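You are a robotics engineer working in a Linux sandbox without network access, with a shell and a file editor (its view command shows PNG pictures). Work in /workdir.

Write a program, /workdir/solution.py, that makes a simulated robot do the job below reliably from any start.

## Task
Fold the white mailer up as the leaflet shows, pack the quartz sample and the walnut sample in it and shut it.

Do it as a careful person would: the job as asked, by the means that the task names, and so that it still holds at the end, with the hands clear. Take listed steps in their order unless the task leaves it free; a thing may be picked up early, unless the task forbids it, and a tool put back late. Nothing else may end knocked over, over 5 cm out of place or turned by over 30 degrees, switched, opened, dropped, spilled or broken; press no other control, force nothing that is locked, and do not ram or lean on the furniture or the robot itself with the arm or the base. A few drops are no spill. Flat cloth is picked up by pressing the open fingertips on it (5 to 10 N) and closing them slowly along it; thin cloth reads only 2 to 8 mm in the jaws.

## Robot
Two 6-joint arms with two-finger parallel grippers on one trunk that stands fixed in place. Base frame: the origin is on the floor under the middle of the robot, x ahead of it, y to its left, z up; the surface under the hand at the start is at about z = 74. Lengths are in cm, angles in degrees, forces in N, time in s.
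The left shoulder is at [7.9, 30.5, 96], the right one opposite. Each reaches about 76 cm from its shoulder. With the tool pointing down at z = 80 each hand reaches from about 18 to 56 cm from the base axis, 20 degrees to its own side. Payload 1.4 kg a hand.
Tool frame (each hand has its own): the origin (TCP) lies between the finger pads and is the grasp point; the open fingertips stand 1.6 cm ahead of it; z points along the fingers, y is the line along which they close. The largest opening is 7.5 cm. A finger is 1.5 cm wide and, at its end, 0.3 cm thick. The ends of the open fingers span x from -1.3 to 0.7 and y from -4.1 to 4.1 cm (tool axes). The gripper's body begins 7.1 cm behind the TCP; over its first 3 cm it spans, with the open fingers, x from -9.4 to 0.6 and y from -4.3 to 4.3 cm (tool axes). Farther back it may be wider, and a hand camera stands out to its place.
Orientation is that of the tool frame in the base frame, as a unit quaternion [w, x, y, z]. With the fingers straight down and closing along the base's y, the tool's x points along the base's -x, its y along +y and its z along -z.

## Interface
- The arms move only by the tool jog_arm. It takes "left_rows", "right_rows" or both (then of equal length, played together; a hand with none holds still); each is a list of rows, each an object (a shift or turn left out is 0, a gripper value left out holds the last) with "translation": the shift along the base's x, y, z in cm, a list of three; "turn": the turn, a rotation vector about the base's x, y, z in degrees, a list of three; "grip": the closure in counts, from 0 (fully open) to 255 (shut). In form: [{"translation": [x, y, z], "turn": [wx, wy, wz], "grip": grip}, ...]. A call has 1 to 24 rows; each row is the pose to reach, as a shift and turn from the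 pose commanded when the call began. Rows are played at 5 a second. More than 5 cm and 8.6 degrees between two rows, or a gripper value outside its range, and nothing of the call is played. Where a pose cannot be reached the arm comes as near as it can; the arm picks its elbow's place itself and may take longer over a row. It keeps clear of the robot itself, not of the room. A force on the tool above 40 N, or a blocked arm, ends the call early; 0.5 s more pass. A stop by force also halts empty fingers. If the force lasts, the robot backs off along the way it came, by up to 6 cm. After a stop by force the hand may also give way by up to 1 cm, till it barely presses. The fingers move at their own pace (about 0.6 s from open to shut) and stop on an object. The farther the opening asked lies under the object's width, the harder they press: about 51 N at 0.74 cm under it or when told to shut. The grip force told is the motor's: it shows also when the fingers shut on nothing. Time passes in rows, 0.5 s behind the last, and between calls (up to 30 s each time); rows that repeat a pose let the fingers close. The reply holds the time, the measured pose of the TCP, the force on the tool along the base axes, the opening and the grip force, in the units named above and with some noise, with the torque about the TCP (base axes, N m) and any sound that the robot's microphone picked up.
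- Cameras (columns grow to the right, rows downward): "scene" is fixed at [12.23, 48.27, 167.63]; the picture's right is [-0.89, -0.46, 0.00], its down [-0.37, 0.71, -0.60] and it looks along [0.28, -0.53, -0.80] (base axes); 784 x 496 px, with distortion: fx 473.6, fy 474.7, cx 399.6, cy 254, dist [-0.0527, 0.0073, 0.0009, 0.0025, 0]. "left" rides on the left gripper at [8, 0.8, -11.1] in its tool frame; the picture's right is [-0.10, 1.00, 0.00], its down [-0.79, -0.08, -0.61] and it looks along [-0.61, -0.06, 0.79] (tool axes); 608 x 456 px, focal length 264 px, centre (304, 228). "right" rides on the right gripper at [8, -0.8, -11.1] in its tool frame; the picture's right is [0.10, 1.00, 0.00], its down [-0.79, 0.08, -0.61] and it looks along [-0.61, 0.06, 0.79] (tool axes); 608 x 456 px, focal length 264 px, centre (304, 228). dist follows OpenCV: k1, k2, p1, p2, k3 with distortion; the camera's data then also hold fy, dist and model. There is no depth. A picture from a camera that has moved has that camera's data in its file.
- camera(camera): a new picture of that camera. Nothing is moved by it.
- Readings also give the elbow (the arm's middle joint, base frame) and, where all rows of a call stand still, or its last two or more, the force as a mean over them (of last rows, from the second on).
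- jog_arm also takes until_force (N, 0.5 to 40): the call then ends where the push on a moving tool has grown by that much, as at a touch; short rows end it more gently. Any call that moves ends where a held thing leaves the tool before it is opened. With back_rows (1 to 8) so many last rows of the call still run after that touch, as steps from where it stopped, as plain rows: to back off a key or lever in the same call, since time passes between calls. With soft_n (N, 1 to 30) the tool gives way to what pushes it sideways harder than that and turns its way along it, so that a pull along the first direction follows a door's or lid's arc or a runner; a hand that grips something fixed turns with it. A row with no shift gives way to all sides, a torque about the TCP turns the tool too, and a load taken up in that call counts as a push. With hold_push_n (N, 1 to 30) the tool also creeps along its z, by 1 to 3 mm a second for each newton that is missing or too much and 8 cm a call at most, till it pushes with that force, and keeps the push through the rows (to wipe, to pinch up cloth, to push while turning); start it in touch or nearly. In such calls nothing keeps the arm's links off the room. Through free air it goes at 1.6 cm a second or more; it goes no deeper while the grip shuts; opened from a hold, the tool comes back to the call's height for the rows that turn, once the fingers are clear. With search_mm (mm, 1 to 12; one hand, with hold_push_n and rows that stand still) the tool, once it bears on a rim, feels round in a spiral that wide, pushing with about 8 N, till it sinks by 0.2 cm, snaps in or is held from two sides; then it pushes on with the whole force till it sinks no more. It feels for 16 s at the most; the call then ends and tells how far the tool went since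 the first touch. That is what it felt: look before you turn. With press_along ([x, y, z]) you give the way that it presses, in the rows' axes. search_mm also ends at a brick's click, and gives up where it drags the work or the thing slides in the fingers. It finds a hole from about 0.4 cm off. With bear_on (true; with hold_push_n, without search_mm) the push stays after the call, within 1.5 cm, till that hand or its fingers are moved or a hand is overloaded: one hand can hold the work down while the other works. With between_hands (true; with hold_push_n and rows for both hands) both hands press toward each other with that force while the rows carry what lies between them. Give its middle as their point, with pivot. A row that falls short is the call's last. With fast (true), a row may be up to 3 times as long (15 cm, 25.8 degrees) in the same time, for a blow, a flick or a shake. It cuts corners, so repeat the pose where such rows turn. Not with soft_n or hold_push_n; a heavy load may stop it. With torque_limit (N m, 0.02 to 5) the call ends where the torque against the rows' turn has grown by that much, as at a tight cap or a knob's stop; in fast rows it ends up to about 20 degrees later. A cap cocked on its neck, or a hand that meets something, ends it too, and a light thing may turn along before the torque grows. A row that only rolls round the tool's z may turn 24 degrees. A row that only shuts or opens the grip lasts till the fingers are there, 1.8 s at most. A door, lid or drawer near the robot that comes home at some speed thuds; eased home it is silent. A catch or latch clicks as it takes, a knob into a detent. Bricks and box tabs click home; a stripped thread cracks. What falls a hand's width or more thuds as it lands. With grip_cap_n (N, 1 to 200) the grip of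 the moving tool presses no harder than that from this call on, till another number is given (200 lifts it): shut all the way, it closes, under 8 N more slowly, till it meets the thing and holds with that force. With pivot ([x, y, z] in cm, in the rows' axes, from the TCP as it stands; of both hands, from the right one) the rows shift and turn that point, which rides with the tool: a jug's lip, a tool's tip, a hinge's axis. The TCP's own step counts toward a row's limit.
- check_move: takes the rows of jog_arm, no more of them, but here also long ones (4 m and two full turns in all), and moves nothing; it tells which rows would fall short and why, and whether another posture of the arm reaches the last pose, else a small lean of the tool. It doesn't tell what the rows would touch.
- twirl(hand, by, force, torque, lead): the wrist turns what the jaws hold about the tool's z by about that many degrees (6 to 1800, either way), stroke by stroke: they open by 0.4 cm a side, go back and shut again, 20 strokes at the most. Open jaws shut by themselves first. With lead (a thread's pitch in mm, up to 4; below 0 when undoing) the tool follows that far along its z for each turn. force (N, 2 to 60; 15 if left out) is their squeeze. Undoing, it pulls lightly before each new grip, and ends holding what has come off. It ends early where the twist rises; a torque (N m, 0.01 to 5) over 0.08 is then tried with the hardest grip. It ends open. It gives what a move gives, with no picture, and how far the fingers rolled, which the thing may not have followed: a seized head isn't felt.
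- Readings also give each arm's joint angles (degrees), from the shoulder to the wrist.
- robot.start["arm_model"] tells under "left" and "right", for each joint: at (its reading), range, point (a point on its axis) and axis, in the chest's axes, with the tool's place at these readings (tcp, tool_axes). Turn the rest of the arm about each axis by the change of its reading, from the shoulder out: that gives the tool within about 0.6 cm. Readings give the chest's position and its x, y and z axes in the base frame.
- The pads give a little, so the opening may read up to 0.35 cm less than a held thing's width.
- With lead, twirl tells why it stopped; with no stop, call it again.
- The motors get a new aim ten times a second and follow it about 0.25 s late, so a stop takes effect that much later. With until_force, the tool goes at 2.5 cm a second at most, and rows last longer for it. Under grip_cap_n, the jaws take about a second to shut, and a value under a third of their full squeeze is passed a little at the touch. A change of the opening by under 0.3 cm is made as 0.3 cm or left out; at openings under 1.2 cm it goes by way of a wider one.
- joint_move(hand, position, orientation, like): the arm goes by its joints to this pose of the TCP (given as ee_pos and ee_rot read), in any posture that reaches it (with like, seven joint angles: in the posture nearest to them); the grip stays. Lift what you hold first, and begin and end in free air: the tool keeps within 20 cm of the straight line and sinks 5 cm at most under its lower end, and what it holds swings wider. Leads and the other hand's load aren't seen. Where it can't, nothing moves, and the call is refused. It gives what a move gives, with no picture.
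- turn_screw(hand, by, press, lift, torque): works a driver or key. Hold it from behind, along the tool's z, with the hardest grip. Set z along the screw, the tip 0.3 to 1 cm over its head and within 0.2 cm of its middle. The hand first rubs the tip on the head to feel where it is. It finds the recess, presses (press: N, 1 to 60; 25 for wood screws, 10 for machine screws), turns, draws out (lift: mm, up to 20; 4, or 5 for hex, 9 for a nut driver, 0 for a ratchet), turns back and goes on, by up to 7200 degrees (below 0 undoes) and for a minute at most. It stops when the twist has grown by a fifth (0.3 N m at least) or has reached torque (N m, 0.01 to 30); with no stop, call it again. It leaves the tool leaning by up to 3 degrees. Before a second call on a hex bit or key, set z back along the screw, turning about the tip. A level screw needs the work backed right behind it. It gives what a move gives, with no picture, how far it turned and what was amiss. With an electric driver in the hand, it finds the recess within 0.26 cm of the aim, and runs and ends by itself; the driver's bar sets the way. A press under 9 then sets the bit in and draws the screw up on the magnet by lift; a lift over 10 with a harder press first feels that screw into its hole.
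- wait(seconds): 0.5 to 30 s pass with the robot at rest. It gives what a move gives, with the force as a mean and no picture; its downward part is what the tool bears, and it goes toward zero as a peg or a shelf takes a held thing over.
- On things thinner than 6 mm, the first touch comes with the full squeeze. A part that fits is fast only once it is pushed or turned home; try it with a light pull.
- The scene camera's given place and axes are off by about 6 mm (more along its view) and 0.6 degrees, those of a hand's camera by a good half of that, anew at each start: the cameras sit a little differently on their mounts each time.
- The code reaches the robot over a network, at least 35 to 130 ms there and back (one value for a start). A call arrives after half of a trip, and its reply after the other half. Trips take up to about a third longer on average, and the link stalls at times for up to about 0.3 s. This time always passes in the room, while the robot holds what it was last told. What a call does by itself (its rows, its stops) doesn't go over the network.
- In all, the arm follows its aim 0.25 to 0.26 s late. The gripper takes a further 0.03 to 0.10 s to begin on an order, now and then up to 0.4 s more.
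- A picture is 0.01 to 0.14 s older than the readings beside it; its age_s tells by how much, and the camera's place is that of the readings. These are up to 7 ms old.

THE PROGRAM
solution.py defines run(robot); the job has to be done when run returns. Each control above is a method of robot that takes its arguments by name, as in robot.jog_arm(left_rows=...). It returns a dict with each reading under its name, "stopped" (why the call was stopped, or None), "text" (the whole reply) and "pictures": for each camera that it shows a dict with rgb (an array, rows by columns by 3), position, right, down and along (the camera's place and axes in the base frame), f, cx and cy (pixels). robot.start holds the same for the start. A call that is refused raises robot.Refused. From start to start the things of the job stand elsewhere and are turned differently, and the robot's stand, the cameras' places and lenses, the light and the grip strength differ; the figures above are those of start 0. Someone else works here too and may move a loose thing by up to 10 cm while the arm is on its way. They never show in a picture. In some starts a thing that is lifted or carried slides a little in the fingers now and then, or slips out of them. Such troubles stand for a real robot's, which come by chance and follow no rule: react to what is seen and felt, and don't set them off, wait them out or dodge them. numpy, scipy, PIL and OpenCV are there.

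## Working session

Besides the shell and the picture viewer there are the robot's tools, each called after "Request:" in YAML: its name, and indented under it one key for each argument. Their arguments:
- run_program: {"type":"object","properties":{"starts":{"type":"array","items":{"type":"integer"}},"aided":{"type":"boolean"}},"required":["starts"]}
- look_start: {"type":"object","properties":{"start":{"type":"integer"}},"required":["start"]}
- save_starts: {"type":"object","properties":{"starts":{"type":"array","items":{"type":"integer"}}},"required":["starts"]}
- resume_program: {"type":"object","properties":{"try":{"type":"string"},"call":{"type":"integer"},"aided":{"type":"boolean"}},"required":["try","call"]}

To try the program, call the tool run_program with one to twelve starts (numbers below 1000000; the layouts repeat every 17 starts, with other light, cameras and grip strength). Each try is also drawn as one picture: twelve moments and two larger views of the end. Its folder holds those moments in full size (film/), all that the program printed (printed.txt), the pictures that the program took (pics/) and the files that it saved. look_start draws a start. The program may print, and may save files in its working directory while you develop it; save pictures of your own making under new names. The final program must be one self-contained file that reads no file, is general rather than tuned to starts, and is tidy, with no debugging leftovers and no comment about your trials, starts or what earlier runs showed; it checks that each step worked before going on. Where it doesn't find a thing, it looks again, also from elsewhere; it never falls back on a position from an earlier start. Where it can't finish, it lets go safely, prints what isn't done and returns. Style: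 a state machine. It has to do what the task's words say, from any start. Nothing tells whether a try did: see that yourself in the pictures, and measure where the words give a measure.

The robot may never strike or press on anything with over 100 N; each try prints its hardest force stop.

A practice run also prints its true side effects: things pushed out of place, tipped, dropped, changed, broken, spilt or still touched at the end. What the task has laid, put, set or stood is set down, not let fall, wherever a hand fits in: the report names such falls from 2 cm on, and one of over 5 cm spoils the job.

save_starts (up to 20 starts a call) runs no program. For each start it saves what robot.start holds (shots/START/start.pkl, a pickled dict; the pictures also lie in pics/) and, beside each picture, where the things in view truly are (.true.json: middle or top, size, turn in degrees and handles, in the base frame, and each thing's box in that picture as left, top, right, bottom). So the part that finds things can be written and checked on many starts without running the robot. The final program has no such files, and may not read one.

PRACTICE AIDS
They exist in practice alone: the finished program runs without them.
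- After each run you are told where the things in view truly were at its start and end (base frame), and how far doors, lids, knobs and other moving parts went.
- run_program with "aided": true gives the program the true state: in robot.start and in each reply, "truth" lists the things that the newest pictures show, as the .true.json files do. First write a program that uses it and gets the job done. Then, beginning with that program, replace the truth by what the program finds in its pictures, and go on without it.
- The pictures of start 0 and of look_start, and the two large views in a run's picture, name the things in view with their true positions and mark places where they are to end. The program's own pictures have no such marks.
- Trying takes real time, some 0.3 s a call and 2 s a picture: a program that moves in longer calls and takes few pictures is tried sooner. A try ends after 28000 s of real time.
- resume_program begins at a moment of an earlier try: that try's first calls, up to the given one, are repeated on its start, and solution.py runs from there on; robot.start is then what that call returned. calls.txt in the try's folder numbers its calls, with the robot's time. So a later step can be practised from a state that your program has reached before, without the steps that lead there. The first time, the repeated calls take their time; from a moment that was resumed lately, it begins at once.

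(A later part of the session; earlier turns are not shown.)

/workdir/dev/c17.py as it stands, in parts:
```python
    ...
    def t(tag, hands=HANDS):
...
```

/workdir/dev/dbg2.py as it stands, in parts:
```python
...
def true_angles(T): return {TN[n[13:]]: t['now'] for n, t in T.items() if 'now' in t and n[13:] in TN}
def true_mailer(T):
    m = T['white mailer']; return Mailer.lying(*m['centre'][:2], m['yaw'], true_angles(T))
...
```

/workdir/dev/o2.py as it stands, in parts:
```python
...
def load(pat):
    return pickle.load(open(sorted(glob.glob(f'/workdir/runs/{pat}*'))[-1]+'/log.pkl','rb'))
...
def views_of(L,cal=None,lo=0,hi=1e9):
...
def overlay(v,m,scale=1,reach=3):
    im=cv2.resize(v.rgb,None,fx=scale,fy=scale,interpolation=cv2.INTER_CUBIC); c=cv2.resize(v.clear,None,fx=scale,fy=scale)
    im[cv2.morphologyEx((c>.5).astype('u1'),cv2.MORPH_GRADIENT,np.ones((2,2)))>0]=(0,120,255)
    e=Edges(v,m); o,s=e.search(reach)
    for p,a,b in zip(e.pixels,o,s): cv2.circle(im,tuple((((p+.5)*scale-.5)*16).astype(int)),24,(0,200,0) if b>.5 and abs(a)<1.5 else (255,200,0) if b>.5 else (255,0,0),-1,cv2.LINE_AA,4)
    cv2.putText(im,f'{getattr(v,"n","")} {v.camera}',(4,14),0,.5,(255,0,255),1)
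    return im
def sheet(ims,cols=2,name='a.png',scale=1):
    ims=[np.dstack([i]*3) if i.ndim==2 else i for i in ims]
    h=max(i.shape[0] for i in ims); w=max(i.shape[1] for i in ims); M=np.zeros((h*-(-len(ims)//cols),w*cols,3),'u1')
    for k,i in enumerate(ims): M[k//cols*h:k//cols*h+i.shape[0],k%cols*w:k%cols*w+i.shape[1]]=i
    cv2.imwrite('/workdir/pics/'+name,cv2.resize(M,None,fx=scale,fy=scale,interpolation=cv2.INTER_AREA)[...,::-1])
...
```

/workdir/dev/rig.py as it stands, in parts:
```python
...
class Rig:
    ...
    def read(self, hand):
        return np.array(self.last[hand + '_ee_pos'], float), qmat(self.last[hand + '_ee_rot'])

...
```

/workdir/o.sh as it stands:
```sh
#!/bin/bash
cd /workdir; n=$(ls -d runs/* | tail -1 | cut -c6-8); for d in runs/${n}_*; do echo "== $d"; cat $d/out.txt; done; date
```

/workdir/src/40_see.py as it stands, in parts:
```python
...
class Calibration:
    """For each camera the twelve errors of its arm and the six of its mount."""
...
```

```bash
cd /workdir && ./o.sh | cut -c1-250
```

```text
== runs/051_start0
STATE explore
SAVE 0
      seen [48.5 -21.4 74.2] y-38.9 t0  (0.96 of 2075)
[50 t=100] seen: [48.6, -21.3, 74.1] y-39.0 t0 
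[50 t=100] samples [(array([49.5, 19.5]), 56), (array([32.5, -53]), 60)] edge 23.1: [48.6, -21.3, 74.1] y-39.0 t0 
STATE clear_samples
SAVE 50
[54 t=111] taken: [48.6, -21.3, 74.1] y-39.0 t0  | l s[-0.1 -0.1 -0.2] F[-1 -1 3] o4.96
     [('quartz', [49.9, 19.6, 74.9], array([-24.7, 32.6, 0.8]), 0), ('walnut', [32.3, -52.7, 74.9], array([7.1, -34.7, 0.8]), 0)]
[56 t=117] down: [48.6, -21.3, 74.1] y-39.0 t0  | l s[-0 0 -0.3] F[-2 -2 6] o4.96
     [('quartz', [32.1, 49.7, 74.9], array([-57.5, 44.8, 0.8]), 0), ('walnut', [32.3, -52.7, 74.9], array([7.1, -34.7, 0.8]), 0)]
STATE drag_blank
SAVE 58
[61 t=129] pressed: [48.6, -21.3, 74.1] y-39.0 t0  | l s[0.1 0.2 -0.6] F[-2 2 8] o0.0 | r s[0 0.1 -0.5] F[2 -0 7] o0.0
[62 t=132] short [array([-0.993, 0.947, -0]), array([-1.87, 1.17, -0])]: [42.5, -8.8, 74.2] y-39.0 t0  | l s[-1 0.9 -0.5] F[3 -2 2] o0.0 | r s[-1.9 1.2 -0.6] F[4 -4 8] o0.0
[63 t=134] short [array([-0.0594, -0.182, -0]), array([-0.402, -0.291, -0])]: [41.7, -7.3, 74.1] y-41.0 t0  | l s[-1.1 0.8 -0.5] F[2 -2 1] o0.0 | r s[-2.3 0.9 -0.5] F[5 -2 9] o0.0
      seen [41.5 -7.4 74.2] y-40.8 t0  (0.95 of 399)
[69 t=143] seen: [41.7, -7.2, 74.2] y-41.0 t0 
[72 t=152] pressed: [41.7, -7.2, 74.1] y-41.0 t0  | l s[0 0.1 -0.5] F[0 -1 10] o0.0 | r s[-0 -0 -0.5] F[-2 -0 8] o0.0
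[73 t=155] short [array([-1.84, 1.42, -0]), array([-2.24, 1.27, -0])]: [36.9, 1.8, 74.2] y-40.0 t0  | l s[-1.8 1.4 -0.6] F[3 -4 8] o0.0 | r s[-2.2 1.3 -0.5] F[1 -6 15] o0.0
[74 t=157] short [array([-0.555, -0.119, -0]), array([-0.386, -0.328, -0])]: [35.5, 3.2, 74.2] y-41.0 t0  | l s[-2.4 1.3 -0.5] F[4 -2 13] o0.0 | r s[-2.6 0.9 -0.6] F[7 -3 11] o0.0
      seen [35.2 3.1 74.2] y-41.0 t0  (0.89 of 407)
[80 t=165] seen: [35.4, 3.2, 74.2] y-41.0 t0 
[83 t=176] pressed: [35.4, 3.2, 74.1] y-41.0 t0  | l s[0.1 0.1 -0.4] F[-1 2 20] o0.0 | r s[0 -0.1 -0.5] F[-2 -1 11] o0.0
[84 t=179] short [array([2.87, -0.716, -0]), array([-2.85, 0.251, -0])]: [34.1, 5.4, 74.1] y-78.0 t0  | l s[2.9 -0.7 -0.4] F[-7 2 13] o0.0 | r s[-2.8 0.3 -0.6] F[6 -3 13] o0.0
[85 t=181] short [array([0.0236, 0.321, -0]), array([-0.0629, -1.15, -0])]: [34.0, 5.8, 74.1] y-89.0 t0  | l s[2.9 -0.4 -0.5] F[-6 1 11] o0.0 | r s[-2.9 -0.9 -0.6] F[6 -1 12] o0.0
[86 t=182] short [array([-0.00272, 0.229, -0]), array([-0.0478, -1.06, -0])]: [34.0, 5.8, 74.1] y-89.0 t0  | l s[2.9 -0.2 -0.5] F[-4 -1 10] o0.0 | r s[-3 -2 -0.6] F[5 3 10] o0.0
[87 t=184] short [array([0.00725, 0.195, -0]), array([0.129, -0.842, -0])]: [34.0, 5.8, 74.1] y-89.0 t0  | l s[2.9 0 -0.5] F[-1 -1 12] o0.0 | r s[-2.8 -2.8 -0.6] F[5 4 6] o0.0
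      seen [33.7 5.5 74.2] y-88.8 t0  (0.95 of 394)
[94 t=192] seen: [34.0, 5.8, 74.2] y-89.0 t0 
[97 t=202] pressed: [34.0, 5.8, 74.2] y-89.0 t0  | l s[0 0.1 -0.5] F[-2 1 11] o0.0 | r s[0 -0 -0.6] F[-2 -0 7] o0.0
[98 t=205] short [array([2.47, -1.2, -0]), array([-2.65, 0.298, -0])]: [34.8, 8.9, 74.1] y-125.0 t0  | l s[2.5 -1.2 -0.5] F[-5 4 13] o0.0 | r s[-2.7 0.3 -0.6] F[4 -2 10] o0.0
[99 t=207] short [array([-0.149, 0.565, -0]), array([-0.301, -1.02, -0])]: [35.4, 9.5, 74.1] y-136.0 t0  | l s[2.3 -0.6 -0.5] F[-9 3 9] o0.0 | r s[-3 -0.7 -0.6] F[4 -2 11] o0.0
[100 t=208] short [array([-0.253, 0.32, -0]), array([-0.284, -0.96, -0])]: [35.4, 9.5, 74.2] y-136.0 t0  | l s[2.1 -0.3 -0.5] F[0 0 11] o0.0 | r s[-3.2 -1.7 -0.6] F[6 2 8] o0.0
[101 t=209] short [array([-0.264, 0.275, -0]), array([0.516, -0.487, -0])]: [35.4, 9.5, 74.2] y-136.0 t0  | l s[1.8 -0 -0.5] F[1 -0 10] o0.0 | r s[-2.7 -2.2 -0.7] F[5 3 6] o0.0
      seen [35.2 9.3 74.2] y-136.1 t0  (0.89 of 392)
[108 t=220] seen: [35.4, 9.5, 74.2] y-136.0 t0 
[111 t=230] pressed: [35.4, 9.5, 74.2] y-136.0 t0  | l s[0.1 0.1 -0.4] F[-1 1 18] o0.0 | r s[0 0 -0.6] F[-1 -1 7] o0.0
[112 t=233] short [array([3.69, -0.0392, -0]), array([-2.82, -0.305, -0])]: [36.8, 11.2, 74.2] y-157.0 t0  | l s[3.7 -0 -0.4] F[-8 1 10] o0.0 | r s[-2.8 -0.3 -0.6] F[5 -1 7] o0.0
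[113 t=235] short [array([-0.386, 0.192, -0]), array([0.165, -0.815, -0])]: [38.0, 11.3, 74.2] y-168.0 t0  | l s[3.3 0.2 -0.4] F[-7 -2 10] o0.0 | r s[-2.7 -1.1 -0.6] F[6 1 8] o0.0
[114 t=237] short [array([-0.379, 0.201, -0]), array([0.11, -0.688, -0])]: [38.0, 11.3, 74.2] y-168.0 t0  | l s[2.9 0.4 -0.5] F[-2 -1 12] o0.0 | r s[-2.5 -1.8 -0.6] F[5 3 7] o0.0
      seen [37.8 11 74.2] y-168.0 t0  (0.89 of 421)
[120 t=245] seen: [38.0, 11.3, 74.2] y-168.0 t0 
[123 t=254] pressed: [38.0, 11.3, 74.2] y-168.0 t0  | l s[0.1 0.1 -0.4] F[-3 1 16] o0.0 | r s[-0 0 -0.5] F[-1 -0 9] o0.0
[124 t=256] short [array([-1.34, 1.22, -0]), array([-2.98, 0.9, -0])]: [37.0, 12.6, 74.2] y-172.0 t0  | l s[-1.3 1.2 -0.5] F[2 -2 11] o0.0 | r s[-3 0.9 -0.5] F[8 -4 13] o0.0
[125 t=258] short [array([-0.433, 0.0896, -0]), array([0.00612, -0.689, -0])]: [35.6, 13.8, 74.2] y-175.0 t0  | l s[-1.8 1.3 -0.5] F[2 -2 10] o0.0 | r s[-3 0.2 -0.6] F[5 -3 12] o0.0
      seen [35.4 13.6 74.2] y-174.8 t0  (0.87 of 427)
[131 t=266] seen: [35.6, 13.8, 74.2] y-175.0 t0 
STATE take_front
SAVE 131
      seen [35.4 13.7 74.2] y-174.9 t0  (0.81 of 320)
[136 t=275] seen: [35.6, 13.8, 74.2] y-175.0 t0 
      seen [35 13.9 76.8] y-174.5 t11 o+=-7 (0.73 of 243)
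[140 t=277] seen: [35.2, 13.8, 76.8] y-175.0 t11 o+=-9
      seen [34.7 13.9 77.7] y-174.5 t16 o+=-6 (0.73 of 233)
[144 t=280] seen: [34.9, 13.8, 77.7] y-175.0 t16 o+=-9
[146 t=286] pinched: [35.1, 13.7, 77.0] y-175.0 t12 front=16 o+=-10 | l s[0.3 0.3 -0.6] F[-2 -1 1] o0.23 | r s[0.4 0.1 -0.4] F[-1 -2 4] o0.0
      seen [35.9 13.1 74.9] y-175.9 t6 front=14 back=6 (0.81 of 400)
[152 t=291] seen: [35.9, 13.2, 74.7] y-176.0 t5 front=18 back=5
STATE start_back
SAVE 152
      seen [41.5 10.6 74.8] y-179.5 t5 front=16 back=5 (0.90 of 399)
[157 t=295] seen: [41.7, 10.6, 74.5] y-180.0 t4 front=20 back=4
[159 t=303] pinned: [41.7, 10.6, 74.5] y-180.0 t4 front=20 back=4 | l s[-0 0.2 -0.6] F[-2 -1 2] o0.23 | r s[0.1 -0.5 -1.3] F[-1 -3 8] o0.0
[161 t=314] swung 92: [41.8, 5.2, 79.8] y180.0 t89 front=8 | l s[0.1 -0.5 0] F[-5 4 -3] o0.21 | r s[-0 -0.6 -1.3] F[-1 -1 8] o0.0
      seen [41.6 10 74.7] y-179.3 t5 front=15 back=44 (0.87 of 266)
[167 t=321] seen: [41.7, 10.0, 74.5] y-179.0 t3 front=21 back=42
STATE raise_back
SAVE 167
[171 t=342] held: [41.8, 10.1, 74.1] y-179.0 t0 front=26 be-=-22 back=146 be+=-22 | l s[-0 -0.1 -0.2] F[-2 4 5] o0.21 | r s[0.1 0.4 -0.9] F[1 -8 9] o0.0
      seen [41.5 9.8 74.5] y-178.7 t2 front=19 back=85 (0.60 of 306)
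[177 t=353] seen: [41.9, 9.9, 74.1] y-179.0 t0 front=25 be-=-8 back=84 be+=-8?
STATE start_front
SAVE 177
      seen [41.6 9.3 74.2] y-178.9 t0 front=58 back=82 (0.59 of 329)
[187 t=375] seen: [41.8, 9.5, 74.1] y-179.0 t0 front=61 be-=-8 back=82 be+=-8
STATE raise_front
SAVE 187
      seen [41.8 9.4 74.2] y-178.7 t0 front=60 back=82 (0.81 of 195)
[193 t=386] seen: [41.8, 9.5, 74.1] y-179.0 t0 front=61 be-=-8 back=82 be+=-8
[196 t=392] upright: [41.8, 9.5, 74.2] y-179.0 t1 front=100 be-=-8 back=81 be+=-8 | l s[0.1 -0.2 -0.2] F[-0 1 1] o0.27 | r s[-0 0.2 -0] F[-2 -2 1] o0.0
[200 t=408] held: [41.7, 9.4, 74.1] y-179.0 t0 front=148 fe-=-28 be-=-8 be+=-8 | l s[0.1 -0.5 -0.5] F[1 9 12] o5.0 | r s[-0.1 0.5 0.3] F[-2 -7 1] o0.0
      seen [41.3 9.4 74.2] y-178.8 t0 back=84 (0.61 of 456)
[208 t=422] seen: [41.6, 9.5, 74.1] y-179.0 t0 fe-=-12 fe+=-12 be-=-8 back=84 be+=-8
STATE fold_ears
SAVE 208
      seen [41.6 9.4 74.2] y-178.4 t0 back=84 (0.77 of 155)
[215 t=440] seen: [41.6, 9.5, 74.1] y-179.0 t0 fe-=-12 fe+=-12? be-=-8 back=84 be+=-8?
      seen [36.9 4.4 74.2] y-95.3 t0 back=77 (0.70 of 292)
[226 t=462] seen: [37.1, 4.6, 74.2] y-96.0 t0 fe-=-12 fe+=-12 be-=-8 back=78? be+=-8
      seen [36.9 4.5 74.2] y-95.3 t0 back=77 (0.78 of 303)
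[230 t=466] seen: [37.1, 4.6, 74.2] y-96.0 t0 fe-=-12 fe+=-12 be-=-8 back=78 be+=-8
[240 t=494] held: [37.0, 4.4, 74.2] y-95.0 t0 fe-=-12 fe+=-12 be-=-8? back=73 be+=152 | l s[0 0.1 -0.5] F[-2 3 13] o0.25 | r s[0.3 -0 0.1] F[-0 -1 2] o0.0
[246 t=518] held: [37.0, 4.4, 74.2] y-95.0 t0 fe-=-12 fe+=145 be-=-8 back=73 | l s[-0 0.2 -0.5] F[-2 4 13] o0.25 | r s[-0.3 0.2 0.1] F[1 -1 1] o0.0
      seen [36.8 4.1 74.2] y-95.1 t0 back=73 fe+=84 (0.78 of 334)
[255 t=530] seen: [37.0, 4.2, 74.1] y-95.0 t0 fe-=-12 fe+=85 be-=-8 back=73
      seen [36.8 4.1 74.2] y-95.3 t0 back=73 fe+=84 (0.75 of 275)
[259 t=535] seen: [37.0, 4.2, 74.1] y-95.0 t0 fe-=-12 fe+=85 be-=-8? back=73
[269 t=565] held: [37.0, 4.3, 74.1] y-96.0 t0 fe-=-12 fe+=85 be-=154 back=72 | l s[0.2 0 0.1] F[-0 2 -0] o0.0 | r s[0.1 -0.1 -0.5] F[-1 -4 13] o0.23
[275 t=590] held: [37.1, 4.3, 74.1] y-96.0 t0 fe-=153 fe+=85 back=72 | l s[-0.2 -0.1 0.2] F[1 1 -2] o0.0 | r s[0 -0.2 -0.5] F[-2 -4 12] o0.23
      seen [36.9 4.2 74.2] y-96.0 t0 back=72 fe+=84 (0.83 of 390)
[284 t=602] seen: [37.1, 4.4, 74.1] y-96.0 t0 fe+=85 back=72
STATE make_sides
SAVE 284
      seen [36.9 4.3 74.2] y-96.1 t0 back=72 fe+=84 (0.81 of 335)
[288 t=606] seen: [37.1, 4.4, 74.1] y-96.0 t0 fe+=85 back=72
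[296 t=624] nudged: [37.1, 4.4, 74.2] y-96.0 t0 fe+=85 | l s[-0.1 0.1 0.1] F[5 0 -1] o0.0 | r s[0.1 -0.1 -0.4] F[-2 -5 17] o0.23
[302 t=641] lowered: [37.4, 4.6, 74.1] y-96.0 t0 o-=22 fe+=85 r-=9 i-=8 back=84 | l s[-0.1 0 0.2] F[2 3 -2] o0.0 | r s[-0.1 -0.3 -0.5] F[-3 -5 5] o0.23
[305 t=651] upright: [37.5, 4.6, 74.1] y-97.0 t0 fe+=85 r-=43 i-=12 back=84 | l s[-0.5 -0.4 0.2] F[1 6 4] o5.64 | r s[-0.2 -0.3 -0.5] F[-2 -5 7] o0.23
[306 t=656] bend 120: [37.5, 4.5, 74.1] y-97.0 t0 fe+=85 i-=25 back=84 | l s[-0.9 -0.7 -0.1] F[-1 6 7] o4.73 | r s[-0.2 -0.3 -0.5] F[-2 -4 8] o0.23
[307 t=660] bend 160: [37.5, 4.5, 74.2] y-97.0 t0 fe+=85 r-=96 i-=59 back=85 | l s[-0.8 -0.2 -0.3] F[1 1 -0] o3.14 | r s[-0.2 -0.3 -0.5] F[-2 -4 9] o0.23
[308 t=662] pinched: [37.5, 4.5, 74.1] y-97.0 t0 fe+=85 r-=72 i-=108 back=85 | l s[-0.7 -0 -0.4] F[-3 3 7] o0.87 | r s[-0.2 -0.3 -0.5] F[-2 -3 7] o0.23
[310 t=666] light: [37.5, 4.6, 74.2] y-97.0 t0 fe+=85 r-=79 i-=102 back=85 | l s[0.1 -0.2 0.1] F[-2 2 1] o0.91 | r s[-0.2 -0.3 -0.5] F[-1 -3 7] o0.23
   ! 311  {'heard': 'click, click'}
[311 t=668] dragged: [37.5, 4.6, 74.1] y-97.0 t0 fe+=85 r-=80 i-=100 | l s[0.1 -0.3 -0.4] F[-6 2 19] o0.91 | r s[-0.2 -0.3 -0.5] F[-1 -2 7] o0.23
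[314 t=672] above: [37.5, 4.6, 74.2] y-97.0 t0 fe+=85 r-=80 i-=99 | l s[0.1 -0.1 0.1] F[0 0 -0] o0.0 | r s[-0.2 -0.3 -0.5] F[-2 -3 6] o0.23
[319 t=680] seated: [37.5, 4.6, 74.1] y-97.0 t0 fe+=85 | l s[0 -0.1 -0.7] F[-8 3 26] o0.0 | r s[-0.2 -0.3 -0.5] F[-1 -2 6] o0.23
      seen [37.3 4.4 74.2] y-96.6 t0 fe+=84 (0.73 of 291)
[328 t=692] seen: [37.5, 4.7, 74.1] y-97.0 t0 fe+=85
      seen [37.3 4.4 74.2] y-96.7 t0 fe+=84 (0.71 of 249)
[332 t=695] seen: [37.5, 4.7, 74.1] y-97.0 t0 fe+=85
      seen [36.8 4.2 74.2] y-90.3 t0 fe+=84 (0.73 of 274)
[342 t=710] seen: [36.9, 4.4, 74.1] y-91.0 t0 fe+=85
      seen [36.8 4.2 74.2] y-90.6 t0 fe+=84 (0.75 of 269)
[346 t=713] seen: [36.9, 4.4, 74.1] y-91.0 t0 fe+=85
[355 t=734] lowered: [36.8, 4.3, 74.2] y-90.0 t1 fe+=85 o+=20 r+=9 i+=8 | l s[0 0.2 -0.3] F[-1 6 11] o0.25 | r s[-0 0.3 0.1] F[1 -1 -2] o0.0
[358 t=744] upright: [36.9, 4.2, 74.2] y-90.0 t0 r+=42 i+=11 | l s[0 0.2 -0.3] F[-1 3 10] o0.25 | r s[-0.2 0.3 0] F[1 -3 2] o5.59
[359 t=749] bend 120: [36.9, 4.2, 74.1] y-90.0 t0 r+=99 i+=15 | l s[0 0.2 -0.3] F[-1 4 11] o0.25 | r s[-0.4 0.5 -0.1] F[-2 -6 6] o4.73
[360 t=754] bend 160: [36.9, 4.2, 74.1] y-90.0 t0 r+=99 i+=59 | l s[0 0.2 -0.3] F[-1 3 10] o0.25 | r s[-0.6 0.2 -0.3] F[-2 -3 3] o2.79
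[361 t=756] pinched: [36.9, 4.2, 74.1] y-90.0 t0 r+=74 i+=106 | l s[0 0.2 -0.3] F[-1 4 10] o0.25 | r s[-0.6 -0.1 -0.4] F[1 1 9] o0.86
   ! 363  {'heard': 'click, click'}
[363 t=760] light: [36.9, 4.2, 74.2] y-90.0 t0 r+=81 i+=99 | l s[0 0.2 -0.3] F[-2 3 9] o0.25 | r s[-0.1 -0 0] F[2 2 -0] o0.89
[364 t=762] dragged: [36.9, 4.2, 74.1] y-90.0 t0 r+=81 i+=99 | l s[-0 0.3 -0.3] F[-1 4 9] o0.25 | r s[-0.1 0.1 -0.6] F[-2 -1 14] o0.87
[367 t=766] above: [36.9, 4.2, 74.2] y-90.0 t1 r+=81 i+=98 | l s[-0 0.3 -0.3] F[-1 3 10] o0.25 | r s[-0.1 0.1 -0.1] F[-1 -1 1] o0.0
[373 t=774] seated: [36.9, 4.2, 74.1] y-90.0 t0  | l s[-0.1 0.3 -0.3] F[-2 4 9] o0.25 | r s[-0.2 0.2 -0.9] F[-6 -3 23] o0.0
      seen [36.6 3.7 74.2] y-89.9 t0 fe+=84 (0.58 of 275)
[382 t=786] seen: [36.8, 3.9, 74.1] y-90.0 t0 
STATE pack_samples
SAVE 382
      seen [36.6 3.8 74.2] y-89.9 t0 fe+=84 (0.57 of 229)
[386 t=790] seen: [36.8, 3.9, 74.1] y-90.0 t0 
      seen [40.7 -3.2 74.2] y-52.4 t0 fe+=84 (0.63 of 410)
[396 t=806] seen: [40.9, -3.0, 74.1] y-53.0 t0 
[398 t=814] plan 0.23: [40.9, -3.0, 74.1] y-52.0 t0 
[401 t=820] plan 0.23: [40.9, -3.0, 74.1] y-52.0 t0 
[403 t=824] taken: [40.9, -3.0, 74.1] y-52.0 t0  | l s[-0 0 -0.1] F[-2 -2 2] o4.98
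     [('quartz', [32.1, 49.3, 74.9], array([-46.6, 25.3, 0.8]), 0), ('walnut', [32.3, -52.7, 74.9], array([33.9, -37.4, 0.8]), 0)]
[406 t=836] down: [40.6, -3.2, 74.1] y-52.0 t0  | l s[0.2 -0.2 -0] F[-1 1 2] o4.98
     [('quartz', [39.5, -2.6, 75.2], array([-1.2, -0.5, 1]), 0), ('walnut', [32.3, -52.7, 74.9], array([33.9, -37, 0.8]), 0)]
      seen [40.1 -3.4 74.2] y-50.9 t0 fe+=84 (0.59 of 393)
[414 t=851] seen: [40.3, -3.3, 74.1] y-51.0 t0 
      seen [40.1 -3.5 74.2] y-50.7 t0 fe+=84 (0.70 of 268)
[419 t=859] seen: [40.3, -3.3, 74.1] y-51.0 t0 
      seen [40.6 -0.7 74.2] y-82.3 t0 fe+=84 (0.55 of 339)
[430 t=877] seen: [40.5, -0.5, 74.1] y-83.0 t0 lid=5
      seen [39.8 -0.5 74.2] y-79.5 t0 fe+=84 (0.50 of 260)
[434 t=882] seen: [40.0, -0.4, 74.1] y-80.0 t0 
      seen [40.4 0.1 74.2] y-94.2 t0 fe+=84 (0.57 of 268)
[444 t=895] seen: [40.6, 0.4, 74.1] y-94.0 t0 
      seen [40.4 0.4 74.2] y-94.2 t0 fe+=84 (0.49 of 247)
[448 t=899] seen: [40.6, 0.4, 74.1] y-94.0 t0 
      seen [41 2.6 74.2] y-127.0 t0 fe+=84 (0.69 of 393)
[458 t=918] seen: [41.1, 2.8, 74.1] y-127.0 t0 
[460 t=926] plan 0.31: [41.1, 2.8, 74.1] y-127.0 t0 
[462 t=931] plan 0.31: [41.1, 2.8, 74.1] y-127.0 t0 
[464 t=934] taken: [41.1, 2.8, 74.1] y-127.0 t0  | r s[0 0.1 -0.1] F[-1 1 3] o4.94
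     [('quartz', [41.5, 3.9, 75.2], array([-1.1, -0.3, 1]), 0), ('walnut', [32.3, -52.8, 74.9], array([49.7, 26.4, 0.8]), 0)]
[467 t=946] down: [41.1, 2.8, 74.1] y-127.0 t0  | r s[0.1 0.1 -0.2] F[-3 -3 2] o4.94
     [('quartz', [41.5, 3.9, 75.2], array([-1.1, -0.3, 1]), 0), ('walnut', [40.5, 2.6, 77.0], array([0.5, -0.4, 2.8]), 0)]
      seen [40.9 2.6 74.2] y-127.2 t0 fe+=84 (0.67 of 340)
[476 t=965] seen: [41.1, 2.8, 74.1] y-127.0 t0 
STATE fold_wings
SAVE 476
      seen [41 2.7 74.2] y-127.3 t0 fe+=84 (0.69 of 258)
[481 t=973] seen: [41.1, 2.8, 74.1] y-127.0 t0 
      seen [37.9 0.7 74.2] y-98.7 t0 fe+=84 (0.52 of 263)
[492 t=994] seen: [38.1, 0.8, 74.1] y-99.0 t0 
      seen [37.9 0.6 74.2] y-98.4 t0 fe+=84 (0.51 of 234)
[496 t=998] seen: [38.1, 0.8, 74.1] y-99.0 t0 
      seen [36.6 -0.1 74.2] y-90.6 t0 fe+=84 (0.54 of 256)
[506 t=1017] seen: [36.8, 0.3, 74.1] y-91.0 t0 
      seen [36.6 -0.1 74.2] y-90.6 t0 fe+=84 (0.53 of 241)
[510 t=1020] seen: [36.8, 0.3, 74.1] y-91.0 t0 
[520 t=1050] held: [36.6, 0.2, 74.1] y-91.0 t0 w-=159 lid=-3 | l s[0.4 0.1 0.1] F[-2 2 1] o0.0 | r s[0.1 0 -0.4] F[-2 -7 18] o0.27
      seen [36.4 -0 74.2] y-91.0 t0 lid=-2 fe+=84 w-=94 (0.58 of 311)
[530 t=1068] seen: [36.6, 0.2, 74.1] y-91.0 t0 w-=94
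      seen [36.4 0 74.2] y-91.0 t0 lid=-2 fe+=84 w-=94 (0.56 of 290)
[534 t=1072] seen: [36.6, 0.2, 74.1] y-91.0 t0 w-=94
[544 t=1103] held: [36.3, 0.1, 74.1] y-91.0 t0 w-=94? lid=-4 w+=162 | l s[0.2 0.1 -0.5] F[-2 6 17] o0.25 | r s[0.3 -0 0] F[-2 -1 1] o0.0
      seen [36 -0.1 74.2] y-90.2 t0 lid=-2 fe+=84 w+=99 w-=94 (0.53 of 311)
[554 t=1120] seen: [36.2, 0.1, 74.1] y-91.0 t0 w-=94 w+=95
STATE lower_lid
SAVE 554
      seen [36 -0.1 74.2] y-90.3 t0 lid=-2 fe+=84 w+=98 w-=94 (0.49 of 289)
[558 t=1125] seen: [36.2, 0.1, 74.1] y-91.0 t0 w-=94 w+=95
      seen [36.2 3.8 74.2] y-138.8 t0 lid=-2 fe+=84 w+=98 w-=94 (0.59 of 394)
[568 t=1143] seen: [36.5, 4.1, 74.1] y-139.0 t0 w-=94 w+=95
      seen [36.4 4 74.2] y-138.7 t0 lid=-2 fe+=84 w+=96 w-=94 (0.56 of 374)
[573 t=1151] seen: [36.5, 4.1, 74.1] y-139.0 t0 w-=94? w+=95
      seen [37.8 6.5 74.2] y-178.9 t0 lid=-2 fe+=84 w+=97 w-=94 (0.59 of 358)
[583 t=1168] seen: [38.1, 6.6, 74.1] y-179.0 t0 w-=94 w+=95
      seen [38 6.4 74.2] y-178.9 t0 lid=-2 fe+=84 w+=97 w-=94 (0.54 of 263)
[588 t=1177] seen: [38.1, 6.6, 74.1] y-179.0 t0 w-=94 w+=95
[589 t=1179] stopped: [38.1, 6.3, 74.1] y-179.0 t0 w-=94 w+=95 | l s[0 -0.1 -0] F[1 2 0] o0.0 | r s[-0.1 0 -0] F[1 -0 0] o0.0
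[591 t=1186] lid 62: [38.1, 6.3, 74.1] y-179.0 t0 w-=94 lid=61 w+=95 | l s[0.1 -0.1 0] F[-0 0 2] o0.0 | r s[0 -0.1 -0.3] F[-3 -3 2] o0.0
[594 t=1196] down: [38.1, 6.3, 74.1] y-179.0 t0 w-=94 lid=88 w+=95 | l s[-0 0 -0.2] F[-1 -1 0] o0.0 | r s[-0 -0.2 -0.4] F[-2 -3 4] o0.0
      seen [37.9 6.1 74.2] y-178.7 t0 lid=53 fe+=84 w+=97 w-=94 (0.60 of 462)
[601 t=1210] seen: [38.1, 6.3, 74.1] y-179.0 t0 w-=94 lid=54 w+=95
STATE crease_tuck
SAVE 601
[605 t=1219] [53 0 0]: [38.1, 6.3, 74.1] y-179.0 t0 w-=94 lid=54 w+=95 | l s[0.1 0.1 -0.1] F[0 0 1] o5.04 | r s[0.1 -0.1 -0.1] F[-2 -1 2] o6.02
[606 t=1221] [88  0  0]: [38.1, 6.3, 74.1] y-179.0 t0 w-=94 tuck=2 lid=88 w+=95 | l s[-0 -0.1 -0.1] F[-0 0 2] o5.04 | r s[0.1 -0.1 -0.1] F[-2 -1 1] o6.02
[607 t=1222] [87 40  0]: [38.1, 6.4, 74.7] y-179.0 t5 w-=94 tuck=33 lid=87 w+=95 | l s[0.1 -0.7 -0.3] F[-1 4 5] o5.04 | r s[0.1 -0.1 -0.1] F[-0 -0 1] o6.02
[608 t=1224] [83 50 28]: [38.1, 6.3, 74.1] y-179.0 t0 w-=94 tuck=44 lid=87 w+=95 | l s[0.1 -0.9 0.2] F[2 3 2] o5.04 | r s[0 -0 -0] F[-1 -1 1] o6.02
[609 t=1226] [68 70 32]: [38.1, 6.0, 74.1] y-178.0 t0 w-=94 tuck=44 lid=81 w+=95 | l s[0.2 -1.9 0.8] F[0 6 -2] o5.04 | r s[-0.1 0.3 0.3] F[0 -5 1] o6.02
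[610 t=1228] [55 90 32]: [38.0, 5.9, 74.1] y-178.0 t0 w-=94 tuck=88 lid=60 w+=95 | l s[0.2 -1.3 0.5] F[0 4 -1] o5.04 | r s[-0.1 0.3 0.3] F[-1 -4 1] o6.02
[611 t=1230] [ 44 108  32]: [38.0, 5.9, 74.1] y-178.0 t0 w-=94 tuck=111 lid=48 w+=95 | l s[0.2 -0.9 0.5] F[-2 3 -1] o5.04 | r s[-0.1 0.3 0.3] F[-1 -4 0] o6.02
[612 t=1235] held: [38.0, 5.9, 74.1] y-178.0 t0 w-=94 tuck=112 lid=48 w+=95 | l s[0.2 -0.8 0.5] F[-1 3 1] o5.04 | r s[-0.1 0.4 0.3] F[0 -4 0] o6.02
      seen [37.8 5.7 74.1] y-178.5 t1 lid=53 tuck=61 fe+=84 w+=98 w-=94 (0.65 of 234)
[617 t=1240] seen: [38.0, 6.1, 74.1] y-179.0 t0 w-=94? tuck=64 lid=54 w+=95
STATE tuck_in
SAVE 617
[619 t=1248] [53 61 4 2]: [38.0, 6.1, 74.1] y-179.0 t0 w-=94? tuck=65 lid=54 w+=95 | l s[0.2 -0.1 -0.1] F[-2 1 1] o5.64 | r s[-0.1 0.2 0.2] F[-0 -1 0] o6.02
[620 t=1250] [52 82 4 2]: [38.0, 6.1, 74.1] y-179.0 t0 w-=94? tuck=84 lid=55 w+=95 | l s[0.2 -0.1 0] F[-0 3 2] o6.25 | r s[-0.1 0.2 0.2] F[0 -3 1] o6.02
[621 t=1252] [52 100 4 2]: [38.0, 6.1, 74.1] y-179.0 t0 w-=94? tuck=105 lid=57 w+=95 | l s[0.2 -0.2 0.1] F[-1 4 2] o5.97 | r s[-0.1 0.2 0.2] F[-0 -3 1] o6.02
[622 t=1254] [50 112 4 1]: [38.0, 6.1, 74.1] y-179.0 t0 w-=94? tuck=119 lid=48 w+=95 | l s[0.2 -0.2 0.2] F[0 3 0] o5.38 | r s[-0.1 0.2 0.2] F[-0 -2 -0] o6.02
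[623 t=1256] [52 113 4 0]: [38.0, 6.1, 74.1] y-179.0 t0 w-=94? tuck=122 lid=53 w+=95 | l s[0.1 -0.2 0.2] F[-2 2 1] o3.84 | r s[-0.1 0.2 0.2] F[-0 -1 0] o6.02
[624 t=1258] [62 112 4 0]: [38.0, 6.1, 74.1] y-179.0 t0 w-=94? tuck=124 lid=64 w+=95 | l s[0 -0.2 0.1] F[-0 2 3] o3.02 | r s[-0.1 0.2 0.2] F[0 -2 2] o6.02
   ! 625 stopped in row 6 (left hand): the held thing left the tool; the commanded pose is now the  {}
[626 t=1261] [72 104 2 0]: [38.0, 6.2, 74.1] y-179.0 t0 w-=94? tuck=138 lid=71 w+=95 | l s[-0.1 0.2 -0.2] F[-1 -2 1] o1.88 | r s[-0.1 0.2 0.2] F[-0 -0 1] o6.02
      seen [38 6.9 74] y-173.3 t1 lid=57 tuck=85 fe+=84 w+=98 w-=94 (0.19 of 246)
[631 t=1266] seen: [36.8, 11.9, 74.1] y154.0 t0 w-=94? tuck=81 lid=43 w+=95
['tuck_in:1832', 'survey:1020', 'observe:1042']
[631 t=1266] SETBACK the mailer does not look as it should: [36.8, 11.9, 74.1] y154.0 t0 w-=94? tuck=81 lid=43 w+=95 | l s[-0 0.1 -0] F[-1 1 -1] o1.77 | r s[-0.1 0.2 0.2] F[-1 -1 -1] o6.02
FAIL RuntimeError('stop') ['run:1907', 't:1993']
== runs/051_start4
STATE explore
SAVE 0
      seen [48.4 -5.3 74.2] y31.2 t0  (0.98 of 1978)
[54 t=123] seen: [48.4, -5.3, 74.1] y31.0 t0 
[54 t=123] samples [(array([44.5, 41.5]), 32), (array([47.5, -39]), 12)] edge 33.4: [48.4, -5.3, 74.1] y31.0 t0 
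STATE clear_samples
SAVE 54
[58 t=133] taken: [48.4, -5.3, 74.1] y31.0 t0  | l s[-0 0 -0.3] F[-2 -0 1] o4.97
     [('quartz', [44.8, 41.4, 74.9], array([21, 41.9, 0.8]), 0), ('walnut', [47.5, -38.9, 74.9], array([-18.1, -28.3, 0.8]), 0)]
[60 t=137] down: [48.4, -5.3, 74.1] y31.0 t0  | l s[-0.1 -0.2 -0.3] F[0 0 4] o4.97
     [('quartz', [42.3, 50.1, 74.9], array([23.3, 50.6, 0.8]), 0), ('walnut', [47.5, -38.9, 74.9], array([-18.1, -28.3, 0.8]), 0)]
[66 t=148] taken: [48.4, -5.3, 74.1] y31.0 t0  | r s[0 0.1 -0.1] F[-4 1 -0] o4.9
     [('quartz', [42.3, 50.1, 74.9], array([23.3, 50.6, 0.8]), 0), ('walnut', [47.5, -39.1, 74.9], array([-18.2, -28.5, 0.8]), 0)]
[68 t=152] down: [48.4, -5.3, 74.1] y31.0 t0  | r s[-0 0.1 -0.2] F[-0 -1 1] o4.9
     [('quartz', [42.3, 50.1, 74.9], array([23.3, 50.6, 0.8]), 0), ('walnut', [41.9, -50.0, 74.9], array([-28.6, -35, 0.8]), 0)]
STATE drag_blank
SAVE 70
[73 t=163] pressed: [48.4, -5.3, 74.1] y31.0 t0  | l s[0 -0.1 -0.5] F[4 -2 7] o0.0 | r s[0.2 0 -0.5] F[-6 -5 22] o0.0
[74 t=166] short [array([-1.62, 0.608, -0]), array([1.07, 0.461, -0])]: [51.6, 4.9, 74.2] y69.0 t0  | l s[-1.6 0.6 -0.3] F[4 -1 3] o0.0 | r s[1.1 0.5 -0.5] F[-7 -4 10] o0.0
[75 t=168] short [array([-0.522, 0.137, -0]), array([-0.622, -0.516, -0])]: [51.9, 5.6, 74.2] y73.0 t0  | l s[-2.1 0.7 -0.4] F[5 -2 2] o0.0 | r s[0.5 -0.1 -0.5] F[-5 -2 6] o0.0
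[76 t=169] short [array([-0.0927, -0.019, -0]), array([-0.646, -0.413, -0])]: [51.8, 5.6, 74.2] y74.0 t0  | l s[-2.2 0.7 -0.3] F[4 -2 4] o0.0 | r s[-0.2 -0.5 -0.6] F[1 -1 6] o0.0
[77 t=170] short [array([0.0323, -0.0317, -0]), array([-0.685, -0.228, -0])]: [51.7, 5.6, 74.2] y74.0 t0  | l s[-2.2 0.7 -0.4] F[5 -3 2] o0.0 | r s[-0.9 -0.7 -0.7] F[4 2 4] o0.0
      seen [51.4 5.5 74.2] y74.1 t0  (0.95 of 423)
[84 t=181] seen: [51.4, 5.4, 74.2] y74.0 t0 
[87 t=190] pressed: [51.4, 5.4, 74.2] y74.0 t0  | l s[0.1 0.1 -0.5] F[-1 0 6] o0.0 | r s[0.1 0.1 -0.5] F[-2 -1 8] o0.0
[88 t=192] short [array([-2.43, -0.0816, -0]), array([1.38, 0.338, -0])]: [51.6, 8.6, 74.1] y107.0 t0  | l s[-2.4 -0.1 -0.6] F[4 1 6] o0.0 | r s[1.4 0.3 -0.4] F[-6 -4 5] o0.0
[89 t=194] short [array([-0.677, 0.49, -0]), array([-0.127, -0.253, -0])]: [51.1, 9.2, 74.2] y112.0 t0  | l s[-3.1 0.4 -0.6] F[6 2 9] o0.0 | r s[1.3 0.1 -0.5] F[-7 -3 4] o0.0
[90 t=196] short [array([-0.222, 0.354, -0]), array([-0.0997, -0.205, -0])]: [51.1, 9.2, 74.2] y112.0 t0  | l s[-3.3 0.8 -0.6] F[5 -1 7] o0.0 | r s[1.2 -0.1 -0.5] F[2 3 8] o0.0
      seen [51 9.1 74.2] y112.4 t0  (0.93 of 495)
[96 t=203] seen: [51.1, 9.2, 74.2] y112.0 t0 
[99 t=212] pressed: [51.1, 9.2, 74.2] y112.0 t0  | l s[0.1 0.1 -0.6] F[-3 1 7] o0.0 | r s[0.1 -0.1 -0.5] F[-2 -4 14] o0.0
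[100 t=216] short [array([-1.93, 0.231, -0]), array([1.94, 0.345, -0])]: [50.1, 13.0, 74.2] y146.0 t0  | l s[-1.9 0.2 -0.8] F[4 -0 4] o0.0 | r s[1.9 0.3 -0.2] F[-10 -5 10] o0.0
[101 t=218] short [array([0.0875, 0.0671, -0]), array([1.33, 0.407, -0])]: [49.1, 13.3, 74.1] y149.0 t0  | l s[-1.8 0.3 -0.7] F[3 -1 4] o0.0 | r s[3.3 0.8 -0.2] F[-10 -4 10] o0.0
[102 t=219] short [array([0.162, -0.0164, -0]), array([0.211, 0.0118, -0])]: [49.0, 13.3, 74.1] y149.0 t0  | l s[-1.7 0.3 -0.7] F[-1 -0 5] o0.0 | r s[3.5 0.8 -0.2] F[-4 -2 11] o0.0
      seen [48.9 13.3 74.2] y148.7 t0  (0.92 of 475)
[108 t=227] seen: [49.0, 13.3, 74.2] y149.0 t0 
[111 t=237] pressed: [49.0, 13.3, 74.2] y149.0 t0  | l s[0.1 0.1 -0.5] F[-4 1 8] o0.0 | r s[0 0 -0.5] F[-1 -1 6] o0.0
[112 t=239] short [array([-3.14, -0.269, -0]), array([1.42, 0.236, -0])]: [47.7, 12.4, 74.1] y168.0 t0  | l s[-3.1 -0.3 -0.5] F[5 3 9] o0.0 | r s[1.4 0.2 -0.4] F[-7 -5 7] o0.0
[113 t=241] short [array([-0.0103, 0.621, -0]), array([-0.486, -0.386, -0])]: [46.6, 12.4, 74.2] y175.0 t0  | l s[-3.2 0.4 -0.6] F[5 0 7] o0.0 | r s[0.9 -0.2 -0.5] F[-6 -2 4] o0.0
      seen [46.4 12.4 74.2] y175.4 t0  (0.94 of 463)
[119 t=249] seen: [46.6, 12.4, 74.2] y175.0 t0 
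[122 t=258] pressed: [46.6, 12.4, 74.2] y175.0 t0  | l s[0.1 0.1 -0.5] F[-4 0 8] o0.0 | r s[0.1 -0 -0.4] F[2 0 10] o0.0
[123 t=260] short [array([-2.29, -0.105, -0]), array([0.95, -0.882, -0])]: [46.4, 11.9, 74.2] y178.0 t0  | l s[-2.3 -0.1 -0.6] F[6 1 7] o0.0 | r s[1 -0.9 -0.5] F[-4 1 4] o0.0
[124 t=262] short [array([-0.318, 0.221, -0]), array([0.112, 0.122, -0])]: [45.6, 11.4, 74.2] y-179.0 t0  | l s[-2.6 0.1 -0.6] F[6 -0 7] o0.0 | r s[1.1 -0.8 -0.4] F[-4 1 6] o0.0
      seen [45.6 11.2 74.2] y-178.6 t0  (0.94 of 463)
[130 t=270] seen: [45.6, 11.4, 74.2] y-178.0 t0 
STATE take_front
SAVE 130
      seen [45.7 11.3 74.2] y-178.7 t0  (0.90 of 336)
[136 t=280] seen: [45.6, 11.4, 74.2] y-178.0 t0 
      seen [45.3 11.3 76.3] y-178.7 t9 o+=-7 (0.82 of 279)
[140 t=282] seen: [45.3, 11.4, 76.3] y-178.0 t9 o+=-9
      seen [45.1 11.4 77.3] y-178.7 t14 o+=-8 (0.84 of 266)
[144 t=285] seen: [45.1, 11.4, 77.4] y-178.0 t14 o+=-9
[146 t=291] pinched: [45.1, 11.3, 76.8] y-179.0 t11 front=16 o+=-12 | l s[0.2 0.4 -0.8] F[1 1 2] o0.23 | r s[0 -0.1 -0.3] F[0 0 4] o0.0
      seen [45.6 11.2 75] y-179.3 t7 front=14 back=6 (0.92 of 391)
[152 t=297] seen: [45.7, 11.1, 74.8] y-179.0 t6 back=6 front=17
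STATE start_back
SAVE 152
      seen [44.6 10.5 74.7] y-179.1 t4 front=16 back=3 (0.91 of 399)
[157 t=300] seen: [44.7, 10.4, 74.4] y-179.0 t3 back=3 front=20
[159 t=306] pinned: [44.7, 10.3, 74.4] y-179.0 t3 back=3 front=20 | l s[-0.2 0.4 -0.6] F[2 2 -0] o0.21 | r s[0 -0.6 -1.2] F[-2 -1 6] o0.0
[161 t=317] swung 80: [44.8, 6.2, 79.6] y-179.0 t75 back=74 front=10 | l s[0.1 -0.6 -0.1] F[-1 4 0] o0.21 | r s[0 -0.7 -1.2] F[-1 -2 7] o0.0
      seen [44.8 10.1 74.4] y-179.0 t3 front=20 back=34 (0.79 of 197)
[167 t=325] seen: [44.7, 9.8, 74.5] y-179.0 t3 back=35 front=21
STATE raise_back
SAVE 167
[170 t=344] held: [45.0, 11.1, 77.3] y-178.0 t33 o-=2 back=52 front=58 | l s[-0.2 -0.2 -0.3] F[-2 5 4] o0.21 | r s[0 0.4 -0.2] F[-2 -6 2] o0.0
      seen [44.5 9.9 74.6] y-178.3 t2 front=19 back=77 (0.44 of 307)
[176 t=355] seen: [44.8, 9.8, 74.2] y-178.0 t0 back=71 front=25 lid=9 tuck=3
[181 t=376] held: [44.8, 9.3, 74.1] y-179.0 t0 back=26 front=25 lid=-2 | l s[-0.1 0.1 -0.4] F[-2 -1 2] o0.21 | r s[0 -0.1 -0.3] F[-3 -1 1] o0.0
      seen [44.8 9.5 74.5] y-178.2 t2 front=19 back=62 (0.41 of 391)
[187 t=387] seen: [44.8, 9.3, 74.1] y-178.0 t0 back=25 front=25 lid=-2
[192 t=412] held: [45.0, 8.9, 74.1] y-178.0 t0 back=21 front=25 lid=-2 | l s[-0.1 0.1 -0.4] F[-2 -1 2] o0.21 | r s[-0.1 -0.2 -0.5] F[-3 -3 2] o0.0
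      seen [45 9.2 74.4] y-178.2 t2 front=19 back=62 (0.41 of 392)
[198 t=422] seen: [45.0, 8.9, 74.1] y-178.0 t0 back=21 front=25 lid=-2
[203 t=446] held: [45.0, 8.6, 74.1] y-179.0 t0 back=20 front=25 lid=-2 | l s[-0.1 0.1 -0.3] F[-1 -1 3] o0.21 | r s[-0 -0.3 -1.3] F[-2 -6 9] o0.0
      seen [44.9 8.9 74.5] y-178.6 t2 front=19 back=62 (0.42 of 398)
[209 t=457] seen: [45.0, 8.6, 74.1] y-179.0 t0 back=20 front=25 lid=-2
[214 t=480] held: [45.0, 8.4, 74.1] y-179.0 t0 back=20 front=25 lid=-2 | l s[-0.1 0.2 -0.4] F[-3 -0 2] o0.21 | r s[0.1 -0.6 -2.1] F[-1 -9 16] o0.0
      seen [44.8 8.6 74.5] y-179.3 t2 front=19 back=62 (0.43 of 395)
[220 t=490] seen: [45.0, 8.4, 74.1] y-179.0 t0 back=19 front=25 lid=-2
['raise_back:1439', 'crease_wall:1425']
[220 t=490] SETBACK the back wall will not stay up: [45.0, 8.4, 74.1] y-179.0 t0 back=19 front=25 lid=-2 | l s[-0.1 0.2 -0.4] F[0 -0 2] o0.21 | r s[-0 -0 -0.1] F[-2 -2 -1] o0.0
FAIL RuntimeError('stop') ['run:1907', 't:1993']
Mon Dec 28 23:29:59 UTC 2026
```

```bash
cd /workdir; cat > /tmp/a.py <<'E'
exec(open('/workdir/dev/o2.py').read())
L=load('051_start0'); cal=Calibration(np.array(L[-1]['before']['errors']))
V=views_of(L,cal,505,512)[:2]+views_of(L,cal,614,618)[:2]
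sheet([overlay(v,true_mailer(v.truth)) for v in V],2)
for e in L[619:630]:
    r=e['reply']
    if e['kind']=='jog_arm':
        T={t['name']:t for t in r['truth']}; a=true_angles(T); m=T['white mailer']
        print(e['n'],m['centre'],m['yaw'],a.get('lid'),a.get('tuck'),r['left_opening'],r['left_grasp_force'],r['left_contact_force'],r['stopped'])
E
python /tmp/a.py; ls runs/051_start0/film | head -20
```

```text
619 [38.0, 6.1, 74.1] -179.0 54.1 64.9 5.64 0.0 [-1.5, 0.9, 1.0] None
620 [38.0, 6.1, 74.1] -179.0 55.1 84.5 6.25 0.4 [-0.1, 3.1, 1.8] None
621 [38.0, 6.1, 74.1] -179.0 57.4 104.8 5.97 0.2 [-0.6, 3.9, 2.4] None
622 [38.0, 6.1, 74.1] -179.0 48.5 118.6 5.38 0.3 [0.4, 3.3, 0.3] None
623 [38.0, 6.1, 74.1] -179.0 52.6 122.0 3.84 1.1 [-1.8, 2.1, 0.9] None
624 [38.0, 6.1, 74.1] -179.0 63.5 124.0 3.02 2.9 [-0.4, 2.4, 2.6] None
625 [38.0, 6.2, 74.1] -179.0 70.6 137.8 1.88 5.7 [-0.7, -1.7, 2.1] stopped in row 6 (left hand): the held thing left the tool; the commanded pose is now the measured one
626 [38.0, 6.2, 74.1] -179.0 70.9 137.8 1.88 5.8 [-1.0, -2.0, 0.9] None
627 [37.8, 10.0, 74.1] -179.0 59.8 136.8 1.84 4.4 [-2.4, -1.4, -0.9] None
628 [36.8, 11.9, 74.1] 154.0 43.4 81.4 1.77 0.0 [-1.4, 1.2, -1.2] None
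00_0s.png
01_97s.png
02_292s.png
03_463s.png
04_602s.png
05_849s.png
06_882s.png
07_994s.png
08_1068s.png
09_1143s.png
10_1267s.png
11_1268s.png
```

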